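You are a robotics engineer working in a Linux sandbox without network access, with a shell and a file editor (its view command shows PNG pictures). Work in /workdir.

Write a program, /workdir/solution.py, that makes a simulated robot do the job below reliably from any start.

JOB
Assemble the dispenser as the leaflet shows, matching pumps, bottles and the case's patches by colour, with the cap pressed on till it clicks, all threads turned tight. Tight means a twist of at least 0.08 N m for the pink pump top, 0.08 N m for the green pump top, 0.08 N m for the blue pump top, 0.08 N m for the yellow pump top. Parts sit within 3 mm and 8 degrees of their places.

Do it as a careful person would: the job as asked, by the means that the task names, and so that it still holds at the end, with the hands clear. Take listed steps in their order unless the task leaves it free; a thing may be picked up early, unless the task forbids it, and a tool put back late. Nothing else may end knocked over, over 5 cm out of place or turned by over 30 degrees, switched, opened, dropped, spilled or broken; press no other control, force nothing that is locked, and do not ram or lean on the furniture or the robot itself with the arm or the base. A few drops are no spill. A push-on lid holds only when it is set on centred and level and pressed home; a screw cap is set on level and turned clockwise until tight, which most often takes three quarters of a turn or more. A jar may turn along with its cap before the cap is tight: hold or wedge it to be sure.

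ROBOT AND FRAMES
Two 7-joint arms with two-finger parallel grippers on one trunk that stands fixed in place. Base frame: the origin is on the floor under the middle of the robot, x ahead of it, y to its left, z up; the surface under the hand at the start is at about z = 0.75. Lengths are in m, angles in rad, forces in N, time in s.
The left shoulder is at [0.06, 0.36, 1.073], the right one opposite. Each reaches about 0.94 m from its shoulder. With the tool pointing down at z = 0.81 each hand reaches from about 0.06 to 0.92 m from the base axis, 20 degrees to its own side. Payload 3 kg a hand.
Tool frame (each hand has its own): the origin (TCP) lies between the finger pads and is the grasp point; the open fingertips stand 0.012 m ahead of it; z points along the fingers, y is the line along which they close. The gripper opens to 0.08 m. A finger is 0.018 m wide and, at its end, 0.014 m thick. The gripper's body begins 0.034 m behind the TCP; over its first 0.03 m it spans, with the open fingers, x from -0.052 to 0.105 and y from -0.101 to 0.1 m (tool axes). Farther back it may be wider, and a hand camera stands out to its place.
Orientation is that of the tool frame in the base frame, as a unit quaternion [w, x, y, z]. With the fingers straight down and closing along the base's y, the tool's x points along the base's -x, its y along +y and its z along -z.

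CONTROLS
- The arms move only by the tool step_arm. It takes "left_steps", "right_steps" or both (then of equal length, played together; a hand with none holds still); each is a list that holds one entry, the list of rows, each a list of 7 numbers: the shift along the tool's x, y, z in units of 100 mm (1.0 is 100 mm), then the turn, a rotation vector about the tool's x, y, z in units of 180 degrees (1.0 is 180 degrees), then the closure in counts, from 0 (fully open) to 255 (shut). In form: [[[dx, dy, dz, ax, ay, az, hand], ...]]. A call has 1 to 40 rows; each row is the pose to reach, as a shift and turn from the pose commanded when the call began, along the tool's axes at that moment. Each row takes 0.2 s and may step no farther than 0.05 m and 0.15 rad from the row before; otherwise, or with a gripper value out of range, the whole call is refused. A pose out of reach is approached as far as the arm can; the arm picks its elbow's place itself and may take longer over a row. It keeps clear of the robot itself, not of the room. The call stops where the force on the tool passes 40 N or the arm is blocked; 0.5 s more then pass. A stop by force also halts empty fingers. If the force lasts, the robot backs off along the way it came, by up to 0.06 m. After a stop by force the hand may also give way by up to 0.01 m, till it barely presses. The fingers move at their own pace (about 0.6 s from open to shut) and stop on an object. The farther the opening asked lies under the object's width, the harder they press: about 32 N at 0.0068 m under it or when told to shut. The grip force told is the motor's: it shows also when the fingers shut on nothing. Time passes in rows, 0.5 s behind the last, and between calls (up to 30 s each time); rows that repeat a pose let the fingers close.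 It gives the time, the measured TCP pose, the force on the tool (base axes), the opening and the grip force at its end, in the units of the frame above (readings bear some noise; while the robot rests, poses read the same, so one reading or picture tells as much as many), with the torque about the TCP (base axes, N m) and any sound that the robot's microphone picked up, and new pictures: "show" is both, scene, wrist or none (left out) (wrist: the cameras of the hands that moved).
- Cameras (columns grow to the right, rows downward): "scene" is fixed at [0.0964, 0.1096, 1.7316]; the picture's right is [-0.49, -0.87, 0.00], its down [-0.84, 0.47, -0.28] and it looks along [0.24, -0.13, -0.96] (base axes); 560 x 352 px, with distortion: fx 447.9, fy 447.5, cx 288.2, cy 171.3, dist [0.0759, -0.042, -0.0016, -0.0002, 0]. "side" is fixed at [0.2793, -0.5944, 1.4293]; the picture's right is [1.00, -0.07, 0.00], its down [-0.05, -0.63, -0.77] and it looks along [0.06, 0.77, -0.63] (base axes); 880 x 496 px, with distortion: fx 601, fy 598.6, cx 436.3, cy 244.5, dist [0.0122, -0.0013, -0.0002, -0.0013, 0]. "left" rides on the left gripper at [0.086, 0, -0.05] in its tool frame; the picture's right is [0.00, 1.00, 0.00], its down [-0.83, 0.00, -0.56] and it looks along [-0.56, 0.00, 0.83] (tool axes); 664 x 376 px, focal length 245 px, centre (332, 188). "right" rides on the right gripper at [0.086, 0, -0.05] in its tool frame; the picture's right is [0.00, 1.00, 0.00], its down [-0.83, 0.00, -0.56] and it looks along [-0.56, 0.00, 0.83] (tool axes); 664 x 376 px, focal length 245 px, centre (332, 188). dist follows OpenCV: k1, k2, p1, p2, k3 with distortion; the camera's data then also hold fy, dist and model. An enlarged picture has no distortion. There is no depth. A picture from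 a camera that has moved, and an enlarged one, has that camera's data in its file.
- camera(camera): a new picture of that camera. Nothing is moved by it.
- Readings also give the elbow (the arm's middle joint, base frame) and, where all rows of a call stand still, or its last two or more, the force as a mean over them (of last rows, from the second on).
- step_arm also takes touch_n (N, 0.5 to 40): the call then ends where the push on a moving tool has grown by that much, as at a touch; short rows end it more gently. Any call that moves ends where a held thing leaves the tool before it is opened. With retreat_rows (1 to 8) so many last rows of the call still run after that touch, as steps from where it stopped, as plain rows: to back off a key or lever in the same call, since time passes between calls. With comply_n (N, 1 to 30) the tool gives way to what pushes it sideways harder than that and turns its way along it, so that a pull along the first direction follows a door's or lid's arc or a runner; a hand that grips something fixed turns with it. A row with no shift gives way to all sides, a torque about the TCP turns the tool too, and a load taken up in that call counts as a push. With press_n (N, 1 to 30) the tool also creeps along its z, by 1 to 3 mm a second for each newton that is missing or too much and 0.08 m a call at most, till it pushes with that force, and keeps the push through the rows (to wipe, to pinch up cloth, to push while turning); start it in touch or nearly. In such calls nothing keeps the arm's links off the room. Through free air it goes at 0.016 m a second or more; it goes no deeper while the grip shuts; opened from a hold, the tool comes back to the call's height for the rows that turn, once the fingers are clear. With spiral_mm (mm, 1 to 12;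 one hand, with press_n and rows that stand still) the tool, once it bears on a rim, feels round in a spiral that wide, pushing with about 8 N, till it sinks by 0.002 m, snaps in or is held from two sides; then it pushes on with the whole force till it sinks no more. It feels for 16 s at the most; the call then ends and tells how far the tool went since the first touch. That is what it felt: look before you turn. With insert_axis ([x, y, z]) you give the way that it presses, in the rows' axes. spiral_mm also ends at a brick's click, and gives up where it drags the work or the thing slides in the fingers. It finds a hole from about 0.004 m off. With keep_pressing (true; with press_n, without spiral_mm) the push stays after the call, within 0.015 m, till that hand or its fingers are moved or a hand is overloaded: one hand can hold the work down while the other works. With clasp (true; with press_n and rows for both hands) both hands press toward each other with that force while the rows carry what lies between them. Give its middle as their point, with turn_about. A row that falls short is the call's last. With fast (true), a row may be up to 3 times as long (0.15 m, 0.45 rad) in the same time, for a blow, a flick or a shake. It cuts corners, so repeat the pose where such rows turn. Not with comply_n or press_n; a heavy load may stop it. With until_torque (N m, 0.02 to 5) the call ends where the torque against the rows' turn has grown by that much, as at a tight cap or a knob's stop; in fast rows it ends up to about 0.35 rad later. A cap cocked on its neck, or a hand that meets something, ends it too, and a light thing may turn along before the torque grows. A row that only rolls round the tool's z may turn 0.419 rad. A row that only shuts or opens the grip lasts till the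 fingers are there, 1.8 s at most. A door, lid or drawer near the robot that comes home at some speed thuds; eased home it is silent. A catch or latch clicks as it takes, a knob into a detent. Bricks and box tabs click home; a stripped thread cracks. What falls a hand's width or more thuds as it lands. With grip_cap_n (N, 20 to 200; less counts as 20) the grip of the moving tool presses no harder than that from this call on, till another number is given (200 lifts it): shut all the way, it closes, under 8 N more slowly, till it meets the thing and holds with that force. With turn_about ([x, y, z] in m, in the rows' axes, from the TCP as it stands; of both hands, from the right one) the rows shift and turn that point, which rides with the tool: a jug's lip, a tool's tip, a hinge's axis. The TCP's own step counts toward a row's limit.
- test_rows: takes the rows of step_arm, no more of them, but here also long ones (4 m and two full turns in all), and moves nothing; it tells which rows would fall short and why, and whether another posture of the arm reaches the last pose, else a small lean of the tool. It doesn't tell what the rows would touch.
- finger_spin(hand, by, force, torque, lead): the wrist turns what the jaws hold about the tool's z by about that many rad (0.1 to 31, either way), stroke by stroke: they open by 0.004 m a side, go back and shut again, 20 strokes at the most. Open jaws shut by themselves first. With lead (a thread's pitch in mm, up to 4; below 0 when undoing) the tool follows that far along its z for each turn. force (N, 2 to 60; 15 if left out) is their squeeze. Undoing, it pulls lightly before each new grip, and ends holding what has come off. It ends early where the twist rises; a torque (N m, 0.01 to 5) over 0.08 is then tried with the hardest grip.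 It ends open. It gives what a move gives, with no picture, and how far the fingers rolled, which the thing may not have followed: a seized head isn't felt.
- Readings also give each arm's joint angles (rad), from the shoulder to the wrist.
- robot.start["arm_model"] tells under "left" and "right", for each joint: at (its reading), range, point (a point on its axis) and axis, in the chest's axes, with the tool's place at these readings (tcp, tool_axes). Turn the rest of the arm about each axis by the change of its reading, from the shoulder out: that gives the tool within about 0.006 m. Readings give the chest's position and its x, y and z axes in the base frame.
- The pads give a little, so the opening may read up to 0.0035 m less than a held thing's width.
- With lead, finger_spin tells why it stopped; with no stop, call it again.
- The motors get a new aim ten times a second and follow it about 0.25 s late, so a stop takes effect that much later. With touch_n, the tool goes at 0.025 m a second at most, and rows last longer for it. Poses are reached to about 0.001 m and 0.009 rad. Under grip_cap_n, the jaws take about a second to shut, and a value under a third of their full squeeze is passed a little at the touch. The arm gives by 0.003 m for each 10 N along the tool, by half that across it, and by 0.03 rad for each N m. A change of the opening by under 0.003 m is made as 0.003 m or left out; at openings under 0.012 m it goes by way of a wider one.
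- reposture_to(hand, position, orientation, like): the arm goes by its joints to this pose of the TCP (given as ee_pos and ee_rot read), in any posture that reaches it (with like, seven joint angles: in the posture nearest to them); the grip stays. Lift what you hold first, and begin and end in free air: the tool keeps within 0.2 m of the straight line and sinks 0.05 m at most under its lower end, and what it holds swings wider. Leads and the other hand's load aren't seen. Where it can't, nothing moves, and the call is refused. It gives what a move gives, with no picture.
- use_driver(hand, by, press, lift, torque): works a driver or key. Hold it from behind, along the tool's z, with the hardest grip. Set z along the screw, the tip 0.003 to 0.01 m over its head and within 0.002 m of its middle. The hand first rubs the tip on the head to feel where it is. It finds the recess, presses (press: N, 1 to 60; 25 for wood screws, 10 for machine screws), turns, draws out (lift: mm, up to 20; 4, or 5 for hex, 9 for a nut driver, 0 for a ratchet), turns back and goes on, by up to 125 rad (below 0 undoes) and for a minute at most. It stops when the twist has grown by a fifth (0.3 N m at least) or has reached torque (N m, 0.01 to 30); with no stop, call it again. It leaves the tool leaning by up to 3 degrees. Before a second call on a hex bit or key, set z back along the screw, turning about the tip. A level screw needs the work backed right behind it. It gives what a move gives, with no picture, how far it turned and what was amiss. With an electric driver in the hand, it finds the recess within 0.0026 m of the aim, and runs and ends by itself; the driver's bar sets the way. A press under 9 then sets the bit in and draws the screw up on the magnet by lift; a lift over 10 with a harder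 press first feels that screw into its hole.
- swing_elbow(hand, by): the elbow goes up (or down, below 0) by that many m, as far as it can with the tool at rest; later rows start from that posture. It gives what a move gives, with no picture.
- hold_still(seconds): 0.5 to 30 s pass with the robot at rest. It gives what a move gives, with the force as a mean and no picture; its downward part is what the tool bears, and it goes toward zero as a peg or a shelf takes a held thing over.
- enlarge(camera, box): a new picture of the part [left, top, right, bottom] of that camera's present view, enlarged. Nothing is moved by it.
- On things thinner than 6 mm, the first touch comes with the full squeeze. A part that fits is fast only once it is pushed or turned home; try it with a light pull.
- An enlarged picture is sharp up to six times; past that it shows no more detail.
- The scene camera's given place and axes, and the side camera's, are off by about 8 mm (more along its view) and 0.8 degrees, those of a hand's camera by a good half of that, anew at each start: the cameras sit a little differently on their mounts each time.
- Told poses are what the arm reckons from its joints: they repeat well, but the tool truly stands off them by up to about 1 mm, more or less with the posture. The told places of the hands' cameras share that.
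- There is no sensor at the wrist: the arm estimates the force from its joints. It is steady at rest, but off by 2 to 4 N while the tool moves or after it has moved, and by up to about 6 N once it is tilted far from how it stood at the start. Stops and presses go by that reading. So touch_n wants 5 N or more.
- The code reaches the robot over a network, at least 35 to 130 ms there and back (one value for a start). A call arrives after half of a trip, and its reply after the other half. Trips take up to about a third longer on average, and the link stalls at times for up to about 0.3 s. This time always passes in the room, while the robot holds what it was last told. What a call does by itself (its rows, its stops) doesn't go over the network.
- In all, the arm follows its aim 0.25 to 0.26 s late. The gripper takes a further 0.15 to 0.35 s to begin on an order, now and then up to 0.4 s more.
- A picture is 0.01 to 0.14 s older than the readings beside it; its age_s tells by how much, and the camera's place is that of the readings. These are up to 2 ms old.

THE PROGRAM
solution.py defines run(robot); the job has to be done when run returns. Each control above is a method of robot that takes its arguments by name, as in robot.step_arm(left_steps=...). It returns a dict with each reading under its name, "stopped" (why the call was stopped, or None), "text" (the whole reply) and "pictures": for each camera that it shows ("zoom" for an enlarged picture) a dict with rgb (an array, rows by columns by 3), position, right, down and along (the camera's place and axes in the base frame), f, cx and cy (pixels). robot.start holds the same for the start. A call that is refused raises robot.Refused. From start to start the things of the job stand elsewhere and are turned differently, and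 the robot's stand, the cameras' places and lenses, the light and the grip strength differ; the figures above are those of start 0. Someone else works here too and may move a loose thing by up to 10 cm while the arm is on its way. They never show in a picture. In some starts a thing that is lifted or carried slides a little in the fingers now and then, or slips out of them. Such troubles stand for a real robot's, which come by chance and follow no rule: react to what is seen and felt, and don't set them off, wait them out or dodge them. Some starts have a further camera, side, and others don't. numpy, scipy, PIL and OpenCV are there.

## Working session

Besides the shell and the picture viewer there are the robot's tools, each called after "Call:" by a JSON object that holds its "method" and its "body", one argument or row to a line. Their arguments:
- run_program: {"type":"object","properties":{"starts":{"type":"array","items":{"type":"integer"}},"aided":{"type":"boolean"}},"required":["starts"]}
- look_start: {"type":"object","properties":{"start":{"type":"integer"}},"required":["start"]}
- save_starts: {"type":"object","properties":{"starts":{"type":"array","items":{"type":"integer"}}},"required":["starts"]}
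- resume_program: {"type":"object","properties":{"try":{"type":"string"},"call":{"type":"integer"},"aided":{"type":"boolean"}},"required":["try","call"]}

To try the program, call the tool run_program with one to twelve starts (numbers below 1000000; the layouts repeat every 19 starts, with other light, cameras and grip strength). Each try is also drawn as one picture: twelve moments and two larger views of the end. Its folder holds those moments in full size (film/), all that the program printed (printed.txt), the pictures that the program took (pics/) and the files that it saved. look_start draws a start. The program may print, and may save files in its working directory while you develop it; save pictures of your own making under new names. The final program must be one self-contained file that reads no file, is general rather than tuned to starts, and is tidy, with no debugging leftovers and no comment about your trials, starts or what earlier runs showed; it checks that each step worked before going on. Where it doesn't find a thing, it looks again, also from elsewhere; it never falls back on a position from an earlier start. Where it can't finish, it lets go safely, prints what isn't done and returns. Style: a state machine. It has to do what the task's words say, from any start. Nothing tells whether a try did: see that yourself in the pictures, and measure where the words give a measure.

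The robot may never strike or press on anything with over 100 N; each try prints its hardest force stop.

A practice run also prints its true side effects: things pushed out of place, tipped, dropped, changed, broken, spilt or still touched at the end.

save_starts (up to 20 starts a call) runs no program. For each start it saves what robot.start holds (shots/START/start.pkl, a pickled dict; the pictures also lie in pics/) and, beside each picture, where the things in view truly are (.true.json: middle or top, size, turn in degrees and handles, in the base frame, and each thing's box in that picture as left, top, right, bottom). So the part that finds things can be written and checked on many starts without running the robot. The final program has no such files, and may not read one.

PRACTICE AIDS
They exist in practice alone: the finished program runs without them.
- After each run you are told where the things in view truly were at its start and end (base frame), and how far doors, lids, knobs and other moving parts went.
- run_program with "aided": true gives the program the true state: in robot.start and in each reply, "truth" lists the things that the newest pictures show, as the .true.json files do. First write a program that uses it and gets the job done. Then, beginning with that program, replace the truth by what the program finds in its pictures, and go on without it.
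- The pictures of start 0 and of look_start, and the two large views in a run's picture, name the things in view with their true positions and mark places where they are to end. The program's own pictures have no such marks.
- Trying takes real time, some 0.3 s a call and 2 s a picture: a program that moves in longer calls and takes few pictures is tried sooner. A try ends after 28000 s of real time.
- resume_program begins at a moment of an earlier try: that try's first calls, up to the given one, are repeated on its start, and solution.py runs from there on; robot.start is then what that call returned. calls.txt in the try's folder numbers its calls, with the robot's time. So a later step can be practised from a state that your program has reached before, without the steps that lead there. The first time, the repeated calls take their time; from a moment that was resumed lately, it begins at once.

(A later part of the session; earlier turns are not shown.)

View /workdir/v1.png

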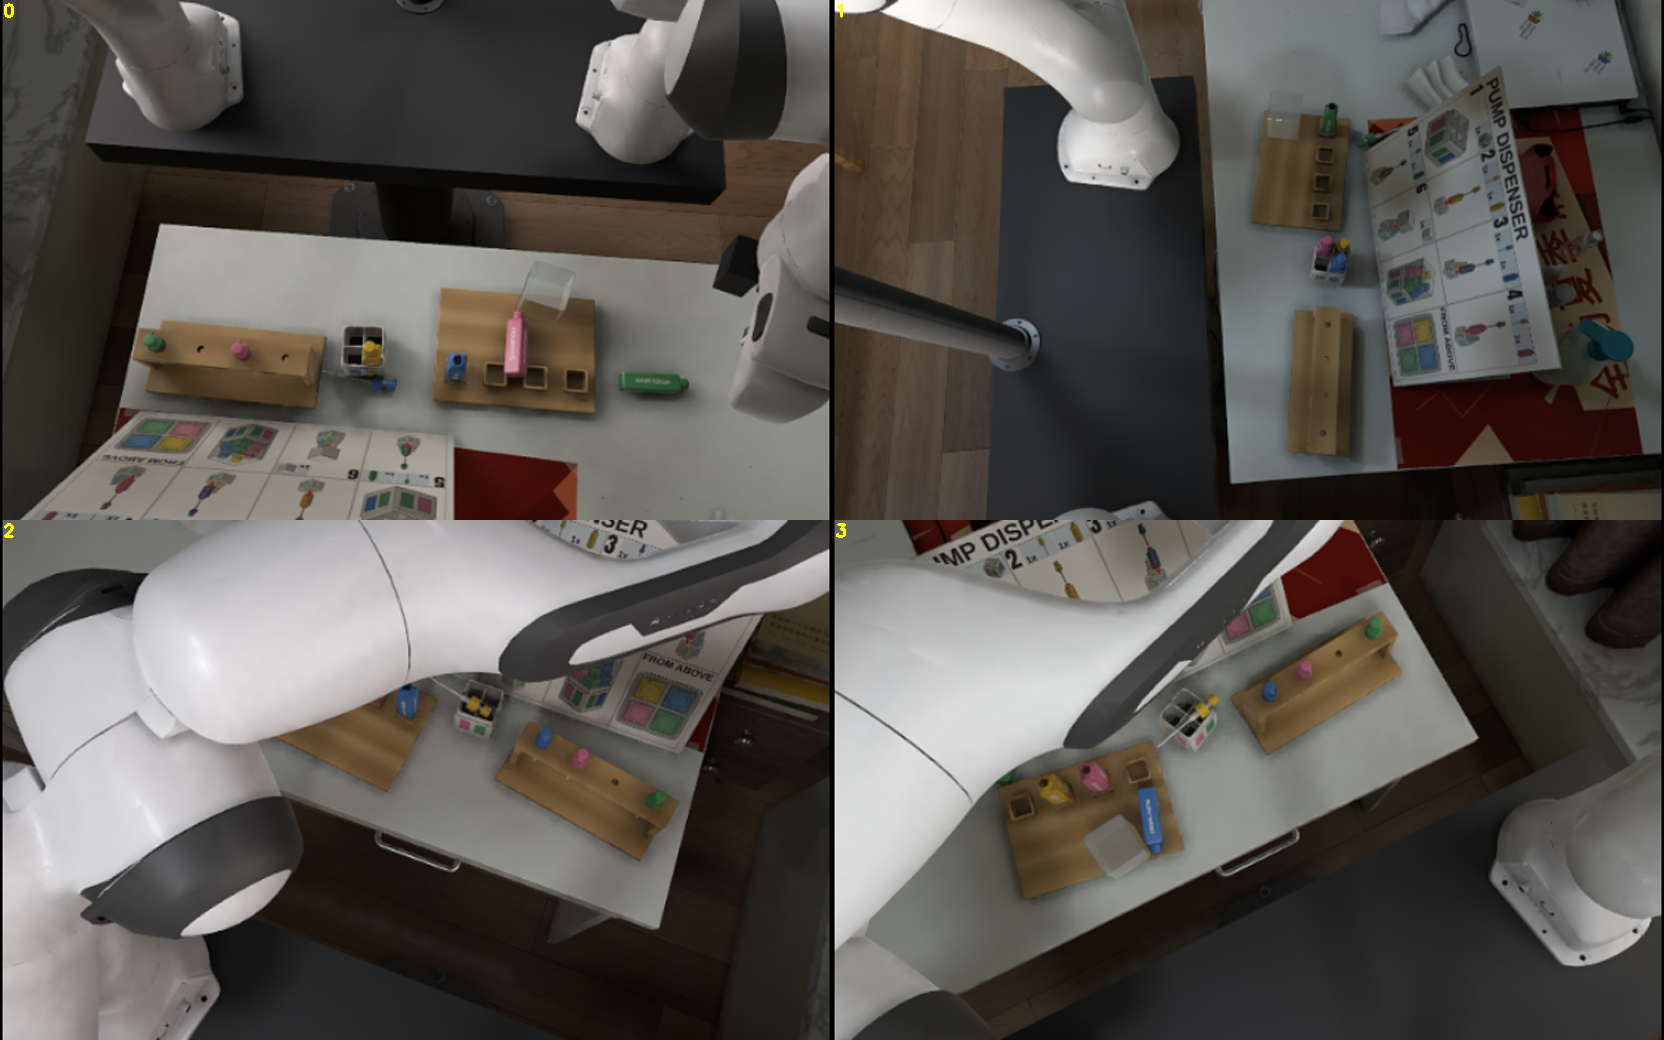

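```bash
cd /workdir; ls; wc -l dev/s?.py dev/tail.py; cat dev/build.sh; cat dev/tail.py
```

```text
cal009.pkl
dev
m.py
m0.npy
o1.txt
o2.txt
pics
runs
shots
solution.py
start0
t1.py
t2.py
t3.py
t4.py
t5.py
v1.png
v2.png
v3.png
   362 dev/s1.py
   382 dev/s2.py
   337 dev/s3.py
   343 dev/s4.py
   548 dev/s5.py
   107 dev/tail.py
  2079 total
#!/bin/bash
cd /workdir
if [ "$1" = final ]; then cat dev/s[1-5].py > solution.py; else cat dev/s[1-5].py dev/tail.py > solution.py; fi
python3 -c "import ast;ast.parse(open('solution.py').read())" && wc -l solution.py


# ======================= DEV TAIL (not part of the final program) =======================
import pickle, time, os
np.set_printoptions(precision=4, suppress=True, linewidth=200)
class _Rec:
    def __init__(s, robot):
        s._r = robot; s.Refused = robot.Refused; s.start = robot.start; s.truth = {}; s.n = 0; s.t = 0
        s.live = getattr(robot, 'replay', False) is not True; s.note('start', {}, robot.start)
    def dump(s, x):
        if s.live:
            with open('log.pkl', 'ab') as f: pickle.dump(x, f)
    def note(s, name, kw, r):
        for t in r.get('truth') or []: s.truth[t['name']] = t
        s.t = r.get('time_s', s.t); s.last = r
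        if r.get('heard') and s.n: print('      HEARD', r['heard'], 'call', s.n)
        e = dict(r); e['pictures'] = {k: {a: b for a, b in v.items() if a != 'rgb'} for k, v in r.get('pictures', {}).items()}
        s.dump((name, kw, e))
    def __getattr__(s, name):
        def call(**kw):
            s.n += 1
            if s.live and time.time() - _D['t0'] > 3300: raise SystemError('WATCHDOG')
            try: r = getattr(s._r, name)(**kw)
            except s.Refused as x:
                s.dump((name, kw, str(x))); raise
            s.note(name, kw, r); return r
        return call
_D = {}
def _err(thing, pose):
    rec = _D['rec']; n = thing.name
    key = {'board': 'bottle board', 'rack': 'pump rack', 'case': 'dispenser case', 'cap': 'dispenser cap'}.get(n) or n.replace('bottle', 'travel bottle').replace('pump', 'pump top')
    t = rec.truth.get(key)
    if pose is None: return 'none'
    s = '%s y%.0f t%.1f' % (pose.pos.round(4), pose.yaw / DEG, pose.tilt / DEG)
    if t is None: return s
    dz = {'bottle': 0.0445, 'pump': -0.0185, 'case': 0.03, 'cap': 0.0345, 'board': 0.013, 'rack': 0.044}[n.split()[-1]]
    e = (pose.apply(Z * dz) - t['centre']) / MM
    per = 360 if n.split()[-1] in ('pump', 'case', 'board', 'rack') else 90
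    return s + ' ERR %s yaw %.0f tilt %s' % (e.round(1), wrap(pose.yaw / DEG - t['yaw'] - 90, per), t.get('tilt'))
def _wrap(cls, name, after):
    f = getattr(cls, name)
    @functools.wraps(f)
    def g(*a, **k):
        r = f(*a, **k); after(r, *a, **k); return r
    setattr(cls, name, g)
def _state(name):
    f = getattr(Job, name)
    def g(job):
        rec = _D['rec']
        print('[%d t=%.0f r=%.0f] %s: %s' % (rec.n, rec.t, time.time() - _D['t0'], name, job.step), flush=True)
        if name in ('approach',) or (name == 'carry' and job.thing.held):
            g_ = job.grasp; a = job.arm
            if name == 'approach': p = job.grasp_pose(0); print('    grasp', g_.tool.pos, 'yaw %.0f lean %.0f w %.3f' % (a.yaw(p) / DEG, 180 - p.tilt / DEG, g_.width))
            else: p = job.tool_at(0); print('    goal', job.goal.pose.pos, 'yaw %.0f lean %.0f w %.4f' % (a.yaw(p) / DEG, 180 - p.tilt / DEG, a.opening))
        r = f(job)
        if name == 'survey':
            for t in job.table.all_things(): print('    ', t.name, _err(t, t.pose))
        return r
    setattr(Job, name, g)
for _n in ('prepare survey decide unwind change_arms approach drag grip carry insert press release check screw recover put_back let_go give_up finish').split():
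    if hasattr(Job, _n): _state(_n)
_fit = fit
def fit(shape, guess, views, spread, others=(), pivot=None, axes=None):
    r = _fit(shape, guess, views, spread, others, pivot, axes); _D['q'] = r[1]
    _D['qq'] = _D.get('qq', [])[-1:] + [round(r[1], 2)]
    if 'hook' in _D: _D['hook'](shape, guess, views, spread, others, r, pivot, axes)
    return r
def _m(r, table, thing, guess, views, *a, **k):
    if len(views) <= 3: print('    measure', thing.name, 'q %.2f' % r[1], 'moved', ((r[0].pos - guess.pos) / MM).round(1), _err(thing, r[0]))
_wrap(Table, 'measure', _m)
_wrap(Job, 'sight_load', lambda r, job, *a: print('    load q', *_D['qq'], 'in hand', (job.thing.place.pos / MM).round(1), _err(job.thing, job.thing.pose)))
_wrap(Arm, 'settle', lambda r, arm, target, *a: print('    settle miss', ((arm.pose.pos - target.pos) / MM).round(1)))
_wrap(Arm, 'feel', lambda r, arm, target, *a, **k: print('    feel', bool(r), 'left', ((arm.pose.pos - target.pos) / MM).round(1), arm.reading[arm.name + '_wrist_force']))
_wrap(Arm, 'reaches', lambda r, *a: r or print('    not reachable', str(_D['rec'].last.get(a[0].name + ' hand would fall short'))[:200]))
_wrap(Arm, 'call', lambda r, arm, control, **k: control == 'finger_spin' and print('    spin', r['stopped'], r.get('fingers rolled'), r.get('strokes'), arm.pose.pos))
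DROP = dict(most=4, bottle=0.5, pump=0.4, dispenser=0.4, cap=0.6)
_play = Arm.play
def _dropping_play(arm, rows, **options):
    d = _D.get('drop')
    if not d or options or len(rows) < 5 or not _D['rec'].live: return _play(arm, rows, **options)
    _D['drop'] = None; k = max(1, int(d * (len(rows) - 1))); c = max(0, int(255 * (1 - (arm.opening + 0.012) / 0.08)))
    print('DROP', _D['job'].thing.name, 'row', k, 'of', len(rows))
    _play(arm, rows[:k] + [r[:6] + [c] for r in (rows + rows[-1:] * 3)[k:k + 4]][:40 - k]); _play(arm, [[0] * 6 + [255]] * 2)
    return 'the held thing left the tool'
Arm.play = _dropping_play
_travel = Job.travel
def _dropping_travel(job, target):
    _D['job'] = job; rng = _D['rng']; kind = job.thing.name.split()[-1] if not job.table.is_dispenser(job.thing) else 'dispenser'
    _D.setdefault('lying', job.table.bottles['green'].pose is not None and not job.table.bottles['green'].stands)
    if _D['lying'] and job.load and _D['drops'] < DROP.get('most', 0) and rng.random() < DROP.get(kind, 0) and job.setbacks[job.step] == 0:
        _D['drop'] = rng.uniform(0.15, 1); _D['drops'] += 1
    try: _travel(job, target)
    finally: _D['drop'] = None
Job.travel = _dropping_travel
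_run = run
_print = print; _brief = []
def print(*a, **k):
    line = ' '.join(map(str, a))
    if not _D['rec'].live: return _print(line)
    with open('trace.txt', 'a') as f: f.write(line + '\n')
    if not line.startswith(('[', '  ')) or 'HEARD' in line: _print('[%d]' % _D['rec'].n, line[:150])
def run(robot):
    _D['t0'] = time.time(); _D['rec'] = _Rec(robot); _D['drops'] = 0
    _D['rng'] = np.random.default_rng(int(robot.start['pictures']['scene']['rgb'].sum()))
    _run(_D['rec'])
    if _D['rec'].live:
        print('END calls %d t=%.0f r=%.0f' % (_D['rec'].n, _D['rec'].t, time.time() - _D['t0']))
```

```bash
cd /workdir; cat dev/s1.py dev/s2.py
```

```text
"""Assemble the four-bottle pump dispenser.

For each colour, in the leaflet's order, the pump is screwed into its bottle while a
socket of the board holds the bottle, and the bottle is lowered into the case's cell
behind the patches of that colour.  The cap is pressed on last.

The things are found with the hand cameras, by fitting their known shapes to the
pictures.  The job itself is the state machine `Job` at the end of the file.
"""
import copy
import functools
import itertools
from collections import Counter, namedtuple

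import cv2
import numpy as np
from scipy.optimize import least_squares
from scipy.spatial import ConvexHull
from scipy.spatial.transform import Rotation

MM = 0.001
DEG = np.pi / 180
X, Y, Z = np.eye(3)
QUARTERS = np.arange(4) * 90 * DEG
TABLE = 0.75
COLOURS = ("yellow", "blue", "pink", "green")       # in the leaflet's order


# ---------------------------------------------------------------------------- geometry

def turn(vector):
    return Rotation.from_rotvec(vector).as_matrix()


def turn_vector(matrix):
    return Rotation.from_matrix(matrix).as_rotvec()


def unit(vector):
    return vector / np.maximum(np.linalg.norm(vector, axis=-1, keepdims=True), 1e-12)


def wrap(angle, period=2 * np.pi):
    return (angle + period / 2) % period - period / 2


def heading(vector):
    return np.arctan2(vector[1], vector[0])


def ramp(value, low, high):
    return np.clip((value - low) / (high - low), 0, 1)


class Pose:
    """A place and an orientation."""

    def __init__(self, pos=(0, 0, 0), rot=None):
        self.pos = np.array(pos, float)
        self.rot = np.eye(3) if rot is None else rot

    def __matmul__(self, other):
        return Pose(self.apply(other.pos), self.rot @ other.rot)

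    def inverse(self):
        return Pose(-self.pos @ self.rot, self.rot.T)

    def apply(self, points):
        return np.asarray(points) @ self.rot.T + self.pos

    def shifted(self, shift):
        return Pose(self.pos + shift, self.rot)

    def turned(self, vector, about):
        rot = turn(vector)
        return Pose(about + rot @ (self.pos - about), rot @ self.rot)

    @property
    def axis(self):
        return self.rot[:, 2]

    @property
    def tilt(self):
        return np.arccos(np.clip(self.rot[2, 2], -1, 1))

    @property
    def yaw(self):
        return np.arctan2(self.rot[1, 0] - self.rot[0, 1], self.rot[0, 0] + self.rot[1, 1])


def upright(pos, yaw=0.0):
    return Pose(pos, turn(Z * yaw))


def spun(pose, angle):
    """The pose turned about its own long axis."""
    return pose @ upright((0, 0, 0), angle)


def lying(direction):
    """The orientation of a thing that lies flat with its top toward that heading."""
    return turn(Z * direction) @ turn(Y * 90 * DEG)


def levelled(pose, step):
    """The same lying pose, rolled about its long axis by whole steps till its x points down."""
    return spun(pose, step * round(heading(-pose.rot[2]) / step))


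def pointing_down(yaw=0.0, pitch=0.0):
    """A tool orientation.  At yaw 0 the camera is on the -x side; pitch raises it."""
    return turn(Z * yaw) @ np.diag([-1.0, 1.0, -1.0]) @ turn(Y * pitch)


# ------------------------------------------------------------------------------ shapes
# Sizes are given in mm.  The z of each shape is its long axis, and its front faces -x.

def ring(radius, z):
    angles = np.arange(24) * 15 * DEG
    return np.c_[radius * np.cos(angles), radius * np.sin(angles), np.full(24, z)] * MM


def square(half, z, corner):
    """A square with rounded corners."""
    points = []
    for k, (i, j) in enumerate([(1, 1), (-1, 1), (-1, -1), (1, -1)]):
        for angle in (90 * k + np.array([0, 45, 90])) * DEG:
            points.append([i * (half - corner) + corner * np.cos(angle),
                           j * (half - corner) + corner * np.sin(angle), z])
    return np.array(points) * MM


def block(xs, ys, zs):
    return np.array(list(itertools.product(xs, ys, zs))) * MM


def rectangle(xs, ys, zs):
    """Corners in their order round a rectangle; one of the three holds a single value."""
    return block(xs, ys, zs)[[0, 1, 3, 2]]


class Solid:
    """A convex piece of a thing.  Its outline is looked for in the given material."""

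    def __init__(self, material, *point_sets):
        self.material = material
        self.points = np.vstack(point_sets)
        self.planes = np.unique(ConvexHull(self.points).equations.round(7), axis=0)

    def crossings(self, eye, points):
        """For each sight line and each face: at what share of its length it meets the face's plane, and how fast."""
        rate = (points - eye) @ self.planes[:, :3].T + 1e-12
        return -(self.planes[:, :3] @ eye + self.planes[:, 3]) / rate, rate

    def hides(self, eye, points, reach=1.0):
        """Which sight lines from the eye pass through this piece before `reach` of their length."""
        crossing, rate = self.crossings(eye, points)
        enters = np.where(rate < 0, crossing, 0).max(axis=1)
        leaves = np.where(rate > 0, crossing, reach).min(axis=1)
        return enters < np.minimum(leaves, reach)

    def glares(self, eye, points, directions):
        """Which points of the outline border a face that is seen so flat that it mirrors its background."""
        inward = unit(np.cross(directions, points - eye))
        inward *= np.sign((inward * (self.points.mean(axis=0) - points)).sum(axis=1, keepdims=True))
        crossing, rate = self.crossings(eye, points + inward * 0.8 * MM)
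        face = np.where(rate < 0, crossing, 0).argmax(axis=1)
        return -rate[np.arange(len(points)), face] < 0.17 * np.linalg.norm(points - eye, axis=1)


class Mark:
    """A closed line on a face.  Inside it there is more (sign 1) or less (-1) of the material."""

    def __init__(self, material, points, normal=Z, sign=1):
        self.material, self.points, self.normal, self.sign = material, points, normal, sign


class Shape:
    """Solids and marks to fit, and spots (material, weight, points, normal) to search by."""

    def __init__(self, solids, marks=(), spots=()):
        self.solids, self.marks, self.spots = list(solids), list(marks), list(spots)
        self.points = np.vstack([solid.points for solid in self.solids])
        self.middle = (self.points.min(axis=0) + self.points.max(axis=0)) / 2
        self.radius = np.linalg.norm(self.points - self.middle, axis=1).max()

    def resting(self, spot, rot):
        """The pose in which it is turned so, with its middle over the spot and its lowest point level with it."""
        return Pose(spot - rot @ self.middle * [1, 1, 0] - Z * (self.points @ rot[2]).min(), rot)


BOTTLE_HALF = 11.4 * MM
BOTTLE_HEIGHT = 89 * MM
PUMP_LOOSE = 82 * MM            # collar's lower edge over the bottle's foot, just set on
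PUMP_TIGHT = 78 * MM            # the same, screwed home
PUMP_TUBE = 70 * MM             # from the collar's lower edge to the tube's end
COLLAR_RADIUS = 9.7 * MM
THREAD_PITCH = 2.5 * MM
THREAD_TURN = 541 * DEG         # from setting on to tight
CASE_RIM = 60 * MM
CASE_DIVIDER = 56 * MM
CASE_FLOOR = 2 * MM
CELL_OFFSET = 12.7 * MM
CELLS = {"yellow": (1, 1), "blue": (1, -1), "pink": (-1, 1), "green": (-1, -1)}
CAP_HEIGHT = 69 * MM
CAP_SEAT = 50 * MM              # cap's lower edge over the case's foot when it is home
BOARD_TOP = 12 * MM
SOCKET_TOP = 26 * MM
SOCKETS = [np.array([40, y, 12]) * MM for y in (-81, -27, 27, 81)]
RACK_TOP = 88 * MM


def bottle_body(colour, *shoulder):
    return Solid(colour, square(8.3, 0, 1.2), square(11.4, 2.8, 1.2), square(11.4, 73.6, 1.2),
                 square(10.5, 76.3, 1.2), ring(*shoulder))


def pump_solids(colour, z=0):
    return [Solid(colour, ring(9.1, z), ring(9.7, z + 0.6), ring(9.7, z + 13.6), ring(8.7, z + 14.6)),
            Solid(None, ring(3.5, z + 14), ring(3.5, z + 21)),
            Solid(colour, ring(7.1, z + 20.7), ring(7.1, z + 32), ring(6, z + 33.1))]


def bottle_shape(colour):
    return Shape([bottle_body(colour, 7.5, 80.3), Solid(colour, ring(7.5, 78), ring(7.5, 89))],
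                 [Mark("light", ring(5.4, 89), sign=-1)],
                 [(colour, 1, block([0], [0], range(8, 89, 13)), None),
                  (colour, 1, block((-7, 7), (-7, 7), (20, 45, 70)), None),
                  (colour, -0.4, block((-20, 20), (-20, 20), (20, 45, 70)), None),
                  (colour, -1, block([0], [0], (-14, 104)), None)])


def pump_shape(colour):
    tube = [Solid("plain", ring(4.3, 0), ring(4.3, -10), ring(1.6, -16)),
            Solid("plain", ring(1.6, -15), ring(1.6, -70))]
    return Shape(pump_solids(colour) + tube, [],
                 [(colour, 2, block([0], [0], (4, 10, 24, 30)), None),
                  (colour, 1, block((-5, 5), (-5, 5), [8]), None),
                  (colour, -0.5, block((-15, 15), (-15, 15), (8, 26)), None),
                  (colour, -1, block([0], [0], (-25, 48)), None)])


def dispenser_shape(colour, collar_height):
    """A bottle with its pump on."""
    return Shape([bottle_body(colour, 9, 78.2)] + pump_solids(colour, collar_height / MM), [],
                 [(colour, 1, block([0], [0], (8, 22, 36, 50, 64, 76, 86, 105)), None),
                  (colour, 1, block((-7, 7), (-7, 7), (20, 45, 70)), None),
                  (colour, -0.4, block((-20, 20), (-20, 20), (20, 50, 90)), None),
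                  (colour, -1, block([0], [0], (-14, 126)), None)])


def case_shape():
    marks = [Mark("light", square(26.6, 60, 5)), Mark("light", square(25, 60, 4), sign=-1),
             Mark("light", rectangle((-21, 21), (-0.9, 0.9), [56])),
             Mark("light", rectangle((-0.9, 0.9), (-21, 21), [56]))]
    spots = []
    for colour, (i, j) in CELLS.items():
        for normal, order in ((i * X, [0, 1, 2]), (j * Y, [1, 0, 2])):
            out, side = (i, j) if order[0] == 0 else (j, i)
            patch = rectangle([29.2 * out], (3.6 * side, 19.4 * side), (12.8, 44.4))
            marks.append(Mark(colour, patch[:, order], normal))
            inside = block([29.2 * out], (8 * side, 15 * side), (19, 29, 39))
            around = block([29.2 * out], [11.6 * side], (5, 53))
            spots += [(colour, 1, inside[:, order], normal), (colour, -1, around[:, order], normal)]
    return Shape([Solid(None, square(28.6, 0, 6), square(28.6, 50, 6)),
                  Solid(None, square(26.1, 50, 5), square(26.1, 55.5, 5))], marks, spots)


def cap_shape():
    return Shape([Solid("plain", square(28.9, 0, 4.5), square(28.9, 69, 4.5))],
                 [Mark("plain", square(28.9, 69, 4.5))])


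def board_shape():
    solids = [Solid("wood", block((-80, 80), (-110, 110), (0, 12)))]
    marks = []
    for socket in SOCKETS:
        middle = socket * [1, 1, 0]
        solids.append(Solid(None, square(15.3, 12, 4) + middle, square(15.3, 25.7, 4) + middle))
        marks += [Mark("plain", square(15.5, 26, 4) + middle),
                  Mark("light", square(12.6, 25.8, 2) + middle, sign=-1)]
    around = np.vstack([block((-92, 92), (-90, -30, 30, 90), [6]),
                        block((-60, 0, 60), (-122, 122), [6])])
    return Shape(solids, marks, [("wood", 1, block((-70, -25, 25, 70), range(-100, 101, 50), [12]), None),
                                 ("wood", -1, around, None)])


def rack_shape():
    around = np.vstack([block((-64, 64), (-90, -30, 30, 90), [5]), block((-30, 30), (-130, 130), [5]),
                        block([0], (-130, 130), [88])])
    return Shape([Solid("wood", block((-50, 50), (-115, 115), (0, 10))),
                  Solid("wood", block((-20, 20), (-108, 108), (82, 88))),
                  Solid("wood", block((-20, 20), (-108, -102), (10, 82))),
                  Solid("wood", block((-20, 20), (102, 108), (10, 82)))], [],
                 [("wood", 1, block((-40, 40), range(-105, 106, 70), [10]), None),
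                  ("wood", 1, block((-12, 12), (-100, -54, 0, 54, 100), [88]), None),
                  ("wood", -1, around, None)])


def finger_blocks(opening):
    """The fingers at that opening, in the tool frame."""
    pieces = [((-9, 9), (0, 14), (-9, 11)), ((-10, 10), (6, 20), (-18, -9)),
              ((-11, 11), (12, 27), (-36, -18))]
    return [block(xs, side * (np.array(ys) + opening / 2 / MM), zs)
            for side in (-1, 1) for xs, ys, zs in pieces]


def surface_points(corners, spacing):
    """Points all over the faces of a block."""
    low, high = corners.min(axis=0), corners.max(axis=0)
    counts = np.ceil((high - low) / spacing).astype(int) + 1
    points = np.array(list(itertools.product(*map(np.linspace, low, high, counts))))
    return points[((points == low) | (points == high)).any(axis=1)]


@functools.lru_cache(maxsize=None)
def finger_points(opening):
    return np.vstack([surface_points(corners, 4 * MM) for corners in finger_blocks(opening)])


HAND_POINTS = np.vstack([surface_points(block(xs, ys, zs), spacing * MM) for xs, ys, zs, spacing in [
    ((-24, 24), (-101, 101), (-60, -35), 10), ((-32, 32), (-104, 104), (-110, -60), 20),
    ((-52, -20), (-30, 30), (-85, -45), 12), ((66, 105), (-20, 20), (-75, -34), 10),
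    ((20, 90), (-20, 20), (-110, -60), 20), ((-55, 55), (-55, 55), (-270, -110), 30)]])


class Thing:
    """A thing on the table.  Its pose is None while it is not known."""

    def __init__(self, name, shape, least_quality=0.5, colour=None):
        self.name, self.shape, self.least_quality, self.colour = name, shape, least_quality, colour
        self.host, self.place, self.handled = None, None, False

    @property
    def held(self):
        return self.host is not None and not isinstance(self.host, Thing)

    def put(self, place, host=None):
        """Note its place: in the base frame, or in a host (a thing or a hand) that it goes along with."""
        self.host, self.place = host, place

    @property
    def pose(self):
        if self.host is None:
            return self.place
        return None if self.host.pose is None else self.host.pose @ self.place

    @property
    def middle(self):
        return self.pose.apply(self.shape.middle)

    @property
    def points(self):
        return self.pose.apply(self.shape.points)

    @property
    def pieces(self):
        return [self.pose.apply(solid.points) for solid in self.shape.solids]

    @property
    def stands(self):
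        return self.pose.tilt < 25 * DEG


# ------------------------------------------------------------------------------ vision

CAMERA = Pose([0.0862, 0, -0.0507], Rotation.from_matrix(np.array(
    [[0, 1, 0], [-0.8267, 0, -0.5626], [-0.5626, 0, 0.8267]]).T).as_matrix())
PICTURE_SIZE = np.array([664, 376])
FOCAL = 245.2


class Lens:
    """What is learnt about a hand camera: how it sits on its mount, and its colour cast."""

    def __init__(self):
        self.error = Pose()
        self.cast = None
        self.calibrated = False


class View:
    """One picture of a hand camera."""

    def __init__(self, picture, lens, opening):
        self.rgb, self.focal, self.lens = picture["rgb"], picture["f"], lens
        self.centre = np.array([picture["cx"], picture["cy"]]) - 0.5
< truncated lines 388-475 >
...]
    for i, j in itertools.combinations(range(len(views)), 2):
        (first, first_codes), (second, second_codes) = features[i], features[j]
        if np.linalg.norm(views[i].told.pos - views[j].told.pos) < 0.02 or min(len(first), len(second)) < 2:
            continue
        for best, other in cv2.BFMatcher().knnMatch(first_codes, second_codes, k=2):
            if best.distance < 0.75 * other.distance:
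                rows.append((i, j, *first[best.queryIdx], 1, *second[best.trainIdx], 1))
    return np.array(rows).reshape(-1, 8)


def calibrate(lens, views):
    """Find how the camera sits on its mount, so that matched features' rays meet.

    Returns the points where they meet."""
    rows = matched_features(views)
    first, second = rows[:, :2].T.astype(int)
    told_pos, told_rot = np.array([v.told.pos for v in views]), np.array([v.told.rot for v in views])
    focals = np.array([view.focal for view in views])

    def rays(error):
        pos, rot = told_pos + told_rot @ error[:3], told_rot @ turn(error[3:])
        return (pos, rot, np.einsum("nij,nj->ni", rot[first], rows[:, 2:5]),
                np.einsum("nij,nj->ni", rot[second], rows[:, 5:8]))

    def misses(error):
        pos, rot, a, b = rays(error)
        base = pos[second] - pos[first]
        across_a, across_b = np.cross(base, a), np.cross(base, b)
        in_b = np.einsum("nij,ni->nj", rot[second], across_a)[:, :2] / focals[second, None]
        in_a = np.einsum("nij,ni->nj", rot[first], across_b)[:, :2] / focals[first, None]
        return (across_a * b).sum(axis=1) / np.sqrt((in_a ** 2).sum(axis=1) + (in_b ** 2).sum(axis=1))

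    if len(rows) < 100:
        return np.zeros((0, 3))
    error = np.zeros(6)
    for scale in (4, 1, 0.3):
        error = least_squares(misses, error, loss="cauchy", f_scale=scale, x_scale=MM).x
    good = np.abs(misses(error)) < 1
    if good.sum() >= 100:
        lens.error, lens.calibrated = Pose(error[:3], turn(error[3:])), True
    pos, _, a, b = rays(error)
    across = np.cross(a, b)
    depth = (np.cross(pos[second] - pos[first], b) * across).sum(axis=1) / (across ** 2).sum(axis=1)
    good &= (depth > 0.05) & (np.linalg.norm(across, axis=1) > 0.15)
    return (pos[first] + a * depth[:, None])[good]


def spot_scores(shape, places, rotations, views, maps):
    """How well the shape's spots match the pictures' colours at each of these poses, up to 1."""
    gained, possible = np.zeros((2, len(places)))
    for view, view_maps in zip(views, maps):
        for material, weight, points, normal in shape.spots:
            world = places[:, None] + points @ rotations.swapaxes(1, 2)
            pixels = view.project(world)
            seen = view.read(view.map("open"), pixels)
            if normal is not None:
                facing = (unit(view.camera.pos - world[:, 0]) * (rotations @ normal)).sum(axis=1)
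                seen = seen * np.clip(facing, 0, 0.5)[:, None] * 2
            gained += weight * (view.read(view_maps[material], pixels) * seen).sum(axis=1)
            possible += max(weight, 0) * seen.sum(axis=1)
    return gained / np.maximum(possible, 0.4 * possible.max() + 1e-9)


def distinct(scores, middles, axes, distance, count):
    """The numbers of the best scores, leaving out those that are much the same as a better one."""
    best = []
    for index in np.argsort(-scores)[:3000]:
        near = np.linalg.norm(middles[best] - middles[index], axis=1) < distance
        if not (near & (axes[best] @ axes[index] > 0.5)).any():
            best.append(index)
        if len(best) == count:
            break
    return best


def search(shape, floors, turns, views, allowed, explained=(), count=3, leaning=False):
    """The likeliest poses of a shape anywhere in the views, with their scores.

    It rests with its lowest point on one of the floors, turned in about one of these ways;
    its slope is theirs unless it is leaning.  The pixels of things already explained don't count."""
    rng = np.random.default_rng(0)
    solids = [piece for thing in explained for piece in thing.pieces]
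    materials = sorted({spot[0] for spot in shape.spots})
    maps = [{m: view.without(view.map(m), solids) for m in materials} for view in views]
    anchors = [(spot[0], spot[2].mean(axis=0)) for spot in shape.spots if spot[1] > 0]

    def depths(rotations):
        return -(rotations[:, 2] @ shape.points.T).min(axis=1)

    drawn = []
    for (view, view_maps), (material, anchor) in itertools.product(zip(views, maps), anchors):
        pixels = np.argwhere(view_maps[material] > 0.6)[:, ::-1]
        if len(pixels):
            draws = min(20 * len(pixels), 16000 // (len(views) * len(anchors))) * (3 if leaning else 1)
            rays, floor, rotations = view.rays(rng.choice(pixels, draws)), rng.choice(floors, draws), rng.choice(turns, draws)
            offsets = rotations @ anchor
            far = (floor + depths(rotations) + offsets[:, 2] - view.camera.pos[2]) / np.minimum(rays[:, 2], -0.05)
            drawn.append((view.camera.pos + rays * far[:, None] - offsets, rotations, floor))
    if not drawn:
        return []
    places, rotations, floor = (np.concatenate(column) for column in zip(*drawn))
    for spread in (1, 0.5, 0.25, None):
        places[:, 2] = floor + depths(rotations)
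        middles = places + rotations @ shape.middle
        keep = allowed(middles)
        places, rotations, middles, floor = places[keep], rotations[keep], middles[keep], floor[keep]
        if not len(places):
            return []
        scores = spot_scores(shape, places, rotations, views, maps)
        best = distinct(scores, middles, rotations[:, :, 2], 0.4 * shape.radius, 12 if spread else count)
        if spread is None:
            return [(scores[i], Pose(places[i], rotations[i])) for i in best]
        noise = rng.normal(size=(len(best), 200 if leaning else 80, 4)) * [1, 1, 1, leaning] * spread
        noise[:, 0] = 0
        best, noise = np.repeat(best, noise.shape[1]), noise.reshape(-1, 4)
        rotations = turn(noise[:, 2:3] * Z * 8 * DEG) @ rotations[best] @ turn(noise[:, 3:] * Y * 8 * DEG)
        places = middles[best] + noise[:, :3] * [1, 1, 0] * 0.1 * shape.radius - rotations @ shape.middle
        floor = floor[best]


def outline_scores(shape, places, rotations, views, explained):
    """How well a box's edges match edges in the pictures at each of these poses."""
    half, height = shape.points[:, 0].max(), shape.points[:, 2].max()
    one_side = [([half, along * half, z], Y) for along, z in
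                ((-0.6, height), (0, height), (0.6, height), (-0.4, 0), (0.4, 0))]
    one_side += [([0.96 * half, 0.96 * half, share * height], Z) for share in (0.3, 0.7)]
    points, tangents = np.vstack([np.array(one_side) @ turn(Z * k * 90 * DEG) for k in range(4)]).swapaxes(0, 1)
    solids = [piece for thing in explained for piece in thing.pieces]
    gained, possible = np.zeros((2, len(places)))
    for view in views:
        plain = cv2.GaussianBlur(view.map("plain"), (0, 0), 0.8)
        right, down = (cv2.Sobel(plain, -1, *order) / 2 for order in ((1, 0), (0, 1)))
        slopes = [np.linalg.norm(right * np.sin(a) - down * np.cos(a), axis=2) for a in np.arange(8) * np.pi / 8]
        slack = np.ones([2 * int(3 * MM * view.focal / (view.told.pos[2] - TABLE)) + 1] * 2)
        edges = [ramp(cv2.GaussianBlur(slopes[k] - 1.5 * slopes[k - 4], (0, 0), 1.2), 0, 0.05) for k in range(8)]
        edges = np.array([cv2.dilate(view.without(edge, solids), slack) for edge in edges])
        for chunk in np.array_split(np.arange(len(places)), len(places) // 4000 + 1):
            world = places[chunk, None] + points @ rotations[chunk].swapaxes(1, 2)
            pixels = view.project(world)
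            along = view.project(world + tangents * MM @ rotations[chunk].swapaxes(1, 2)) - pixels
            kind = np.rint(np.arctan2(along[..., 1], along[..., 0]) * 8 / np.pi).astype(int) % 8
            column, row = np.moveaxis(np.clip(pixels + 0.5, 0, view.size - 1).astype(int), 2, 0)
            seen = view.read(view.map("open"), pixels)
            gained[chunk] += (edges[kind, row, column] * seen).sum(axis=1)
            possible[chunk] += seen.sum(axis=1)
    return gained / np.maximum(possible, 0.5 * possible.max() + 1e-9)


def along_loop(points, eye, spacing):
    """Points along a closed line, evenly spaced as the eye sees it, and its direction at each."""
    sides = np.roll(points, -1, axis=0) - points
    lengths = np.linalg.norm(np.cross(sides, unit(points + sides / 2 - eye)), axis=1)
    ends = np.cumsum(lengths)
    walked = np.arange(spacing / 2, ends[-1], spacing)
    side = np.searchsorted(ends, walked)
    shares = 1 - (ends[side] - walked) / lengths[side]
    return points[side] + sides[side] * shares[:, None], unit(sides[side])


def visible_edges(shape, pose, view, others):
    """For each material: points on the shape's edges that show in the view, and the
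    directions in the picture in which the material ends there."""
    eye = pose.inverse().apply(view.camera.pos)
    loops = []
    for solid in shape.solids:
        if solid.material:
            pixels = view.project(pose.apply(solid.points)).astype(np.float32)
            loops.append((solid, solid.points[cv2.convexHull(pixels, returnPoints=False)[:, 0]], 1))
    loops += [(mark, mark.points, mark.sign) for mark in shape.marks
              if unit(eye - mark.points[0]) @ mark.normal > 0.2]
    spacing = np.clip(shape.radius / 35, 1.5 * MM, 4 * MM)
    edges = {}
    for owner, loop, sign in loops:
        points, directions = along_loop(loop, eye, spacing)
        keep = np.ones(len(points), bool)
        if isinstance(owner, Solid) and owner.material in COLOURS:
            keep &= ~owner.glares(eye, points, directions)
        for solid in shape.solids:
            if solid is not owner:
                merges = isinstance(owner, Solid) and solid.material == owner.material
                keep &= ~solid.hides(eye, points, 9 if merges else 0.995)
        area = cv2.contourArea(view.project(pose.apply(loop)).astype(np.float32), True)
        edges.setdefault(owner.material, []).append(
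            np.c_[points, directions * sign * np.sign(area)][keep])
    for material, rows in edges.items():
        rows = np.vstack(rows)
        points = pose.apply(rows[:, :3])
        pixels = view.project(points)
        keep = (view.read(view.map("open"), pixels) > 0) & ((pixels > 4) & (pixels < view.size - 5)).all(axis=1)
        for thing in others:
            local = thing.pose.inverse()
            for solid in thing.shape.solids:
                keep &= ~solid.hides(local.apply(view.camera.pos), local.apply(points), 0.99)
        if keep.any():
            tangents = unit(view.project(points + rows[:, 3:] @ pose.rot.T * 0.1 * MM) - pixels)[keep]
            yield material, points[keep], pixels[keep], np.c_[tangents[:, 1], -tangents[:, 0]]


PROFILE = np.arange(-23, 24)


def edge_peaks(view, material, pixels, normals, steps):
    """Along each normal: how strong an edge there is at each step, and exactly where."""
    line = pixels[:, None] + normals[:, None] * (steps[:, None] * PROFILE)[..., None]
    lines = [(line + aside * normals[:, None, ::-1] * [1, -1]).astype(np.float32)
             for aside in (-2.4, -0.8, 0.8, 2.4)]

    def fall(name, gap):
        values = np.mean([cv2.remap(view.map(name), line, None, cv2.INTER_LINEAR,
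                                    borderMode=cv2.BORDER_REPLICATE) for line in lines], axis=0)
        return values[:, :-2 * gap] - values[:, 2 * gap:]

    contrast = fall("light", 2) if material == "light" else np.linalg.norm(fall("plain", 2), axis=2)
    before, here, after = contrast[:, :-2], contrast[:, 1:-1], contrast[:, 2:]
    if material == "plain":
        strength = ramp(here, 0.02, 0.12)
    elif material == "light":
        strength = ramp(here, 0.03, 0.25)
    else:
        strength = ramp(fall(material, 3), 0.05, 0.4)
    offset = np.clip((before - after) / (2 * (before - 2 * here + after) - 1e-9), -0.5, 0.5)
    return strength * ((here >= before) & (here > after)), PROFILE[3:-3] + offset


def fit(shape, guess, views, spread, others=(), pivot=None, axes=None):
    """Move a shape from the guessed pose till its edges lie on those in the views.

    spread: how far the guess may be off, in mm and degrees, along and about the axes
    through the pivot.  Returns the pose and the share of its edges that were found."""
    rng = np.random.default_rng(0)
    spread = np.array(spread, float) * ([MM] * 3 + [DEG] * 3)
    pivot = guess.pos if pivot is None else pivot
    axes = np.eye(3) if axes is None else axes

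    def posed(change):
        shift, rotation = (change * spread).reshape(2, 3) @ axes.T
        return guess.turned(rotation, pivot).shifted(shift)

    reach = max(spread[:3].max(), spread[3:].max() * shape.radius, 2 * MM)
    change, quality = np.zeros(6), 0.0
    for stage, blur in enumerate(np.geomspace(reach / 2.5, 0.5 * MM, 4)):
        pose, pieces = posed(change), []
        nudges = [posed(change + 1e-3 * one) @ pose.inverse() for one in np.eye(6)]
        for view in views:
            for material, points, pixels, normals in visible_edges(shape, pose, view, others):
                scale = view.focal / ((points - view.camera.pos) @ view.camera.axis)
                steps = np.maximum(0.7, blur * scale / 2)
                slopes = np.stack([((view.project(nudge.apply(points)) - pixels) * normals).sum(axis=1)
                                   for nudge in nudges], axis=1) * 1e3 / steps[:, None]
                trust = steps ** 2 / (0.6 ** 2 + (0.25 * MM * scale) ** 2) / 10
                pieces.append((slopes, trust, *edge_peaks(view, material, pixels, normals, steps)))
        if sum(len(piece[1]) for piece in pieces) < 15:
            return guess, 0.0
        slopes, trust, strength, where = (np.concatenate(column) for column in zip(*pieces))
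        step = np.zeros(6)
        if stage < 2:
            table = (strength[:, None] * np.exp(-(PROFILE[:, None] - where[:, None]) ** 2 / 8)).max(axis=2)
            trials = np.vstack([np.zeros(6), rng.normal(size=(1500, 6)) * (1.2, 0.45)[stage]])
            some = rng.permutation(len(slopes))[:500]
            lands = np.clip(np.rint(trials @ slopes[some].T), PROFILE[0], PROFILE[-1]).astype(int)
            scores = table[some, lands - PROFILE[0]].mean(axis=1) - 0.004 * ((change + trials) ** 2).sum(axis=1)
            step = trials[scores.argmax()]
        for _ in range(6):
            pull = strength * np.exp(-(where - (slopes @ step)[:, None]) ** 2 / 8)
            target = (pull * where).sum(axis=1) / (pull.sum(axis=1) + 1e-9)
            weighted = slopes.T * (pull.max(axis=1) * trust)
            step = np.linalg.solve(weighted @ slopes + np.eye(6), weighted @ target - change)
        change, quality = change + step, pull.max(axis=1).mean()
    return posed(change), quality
```

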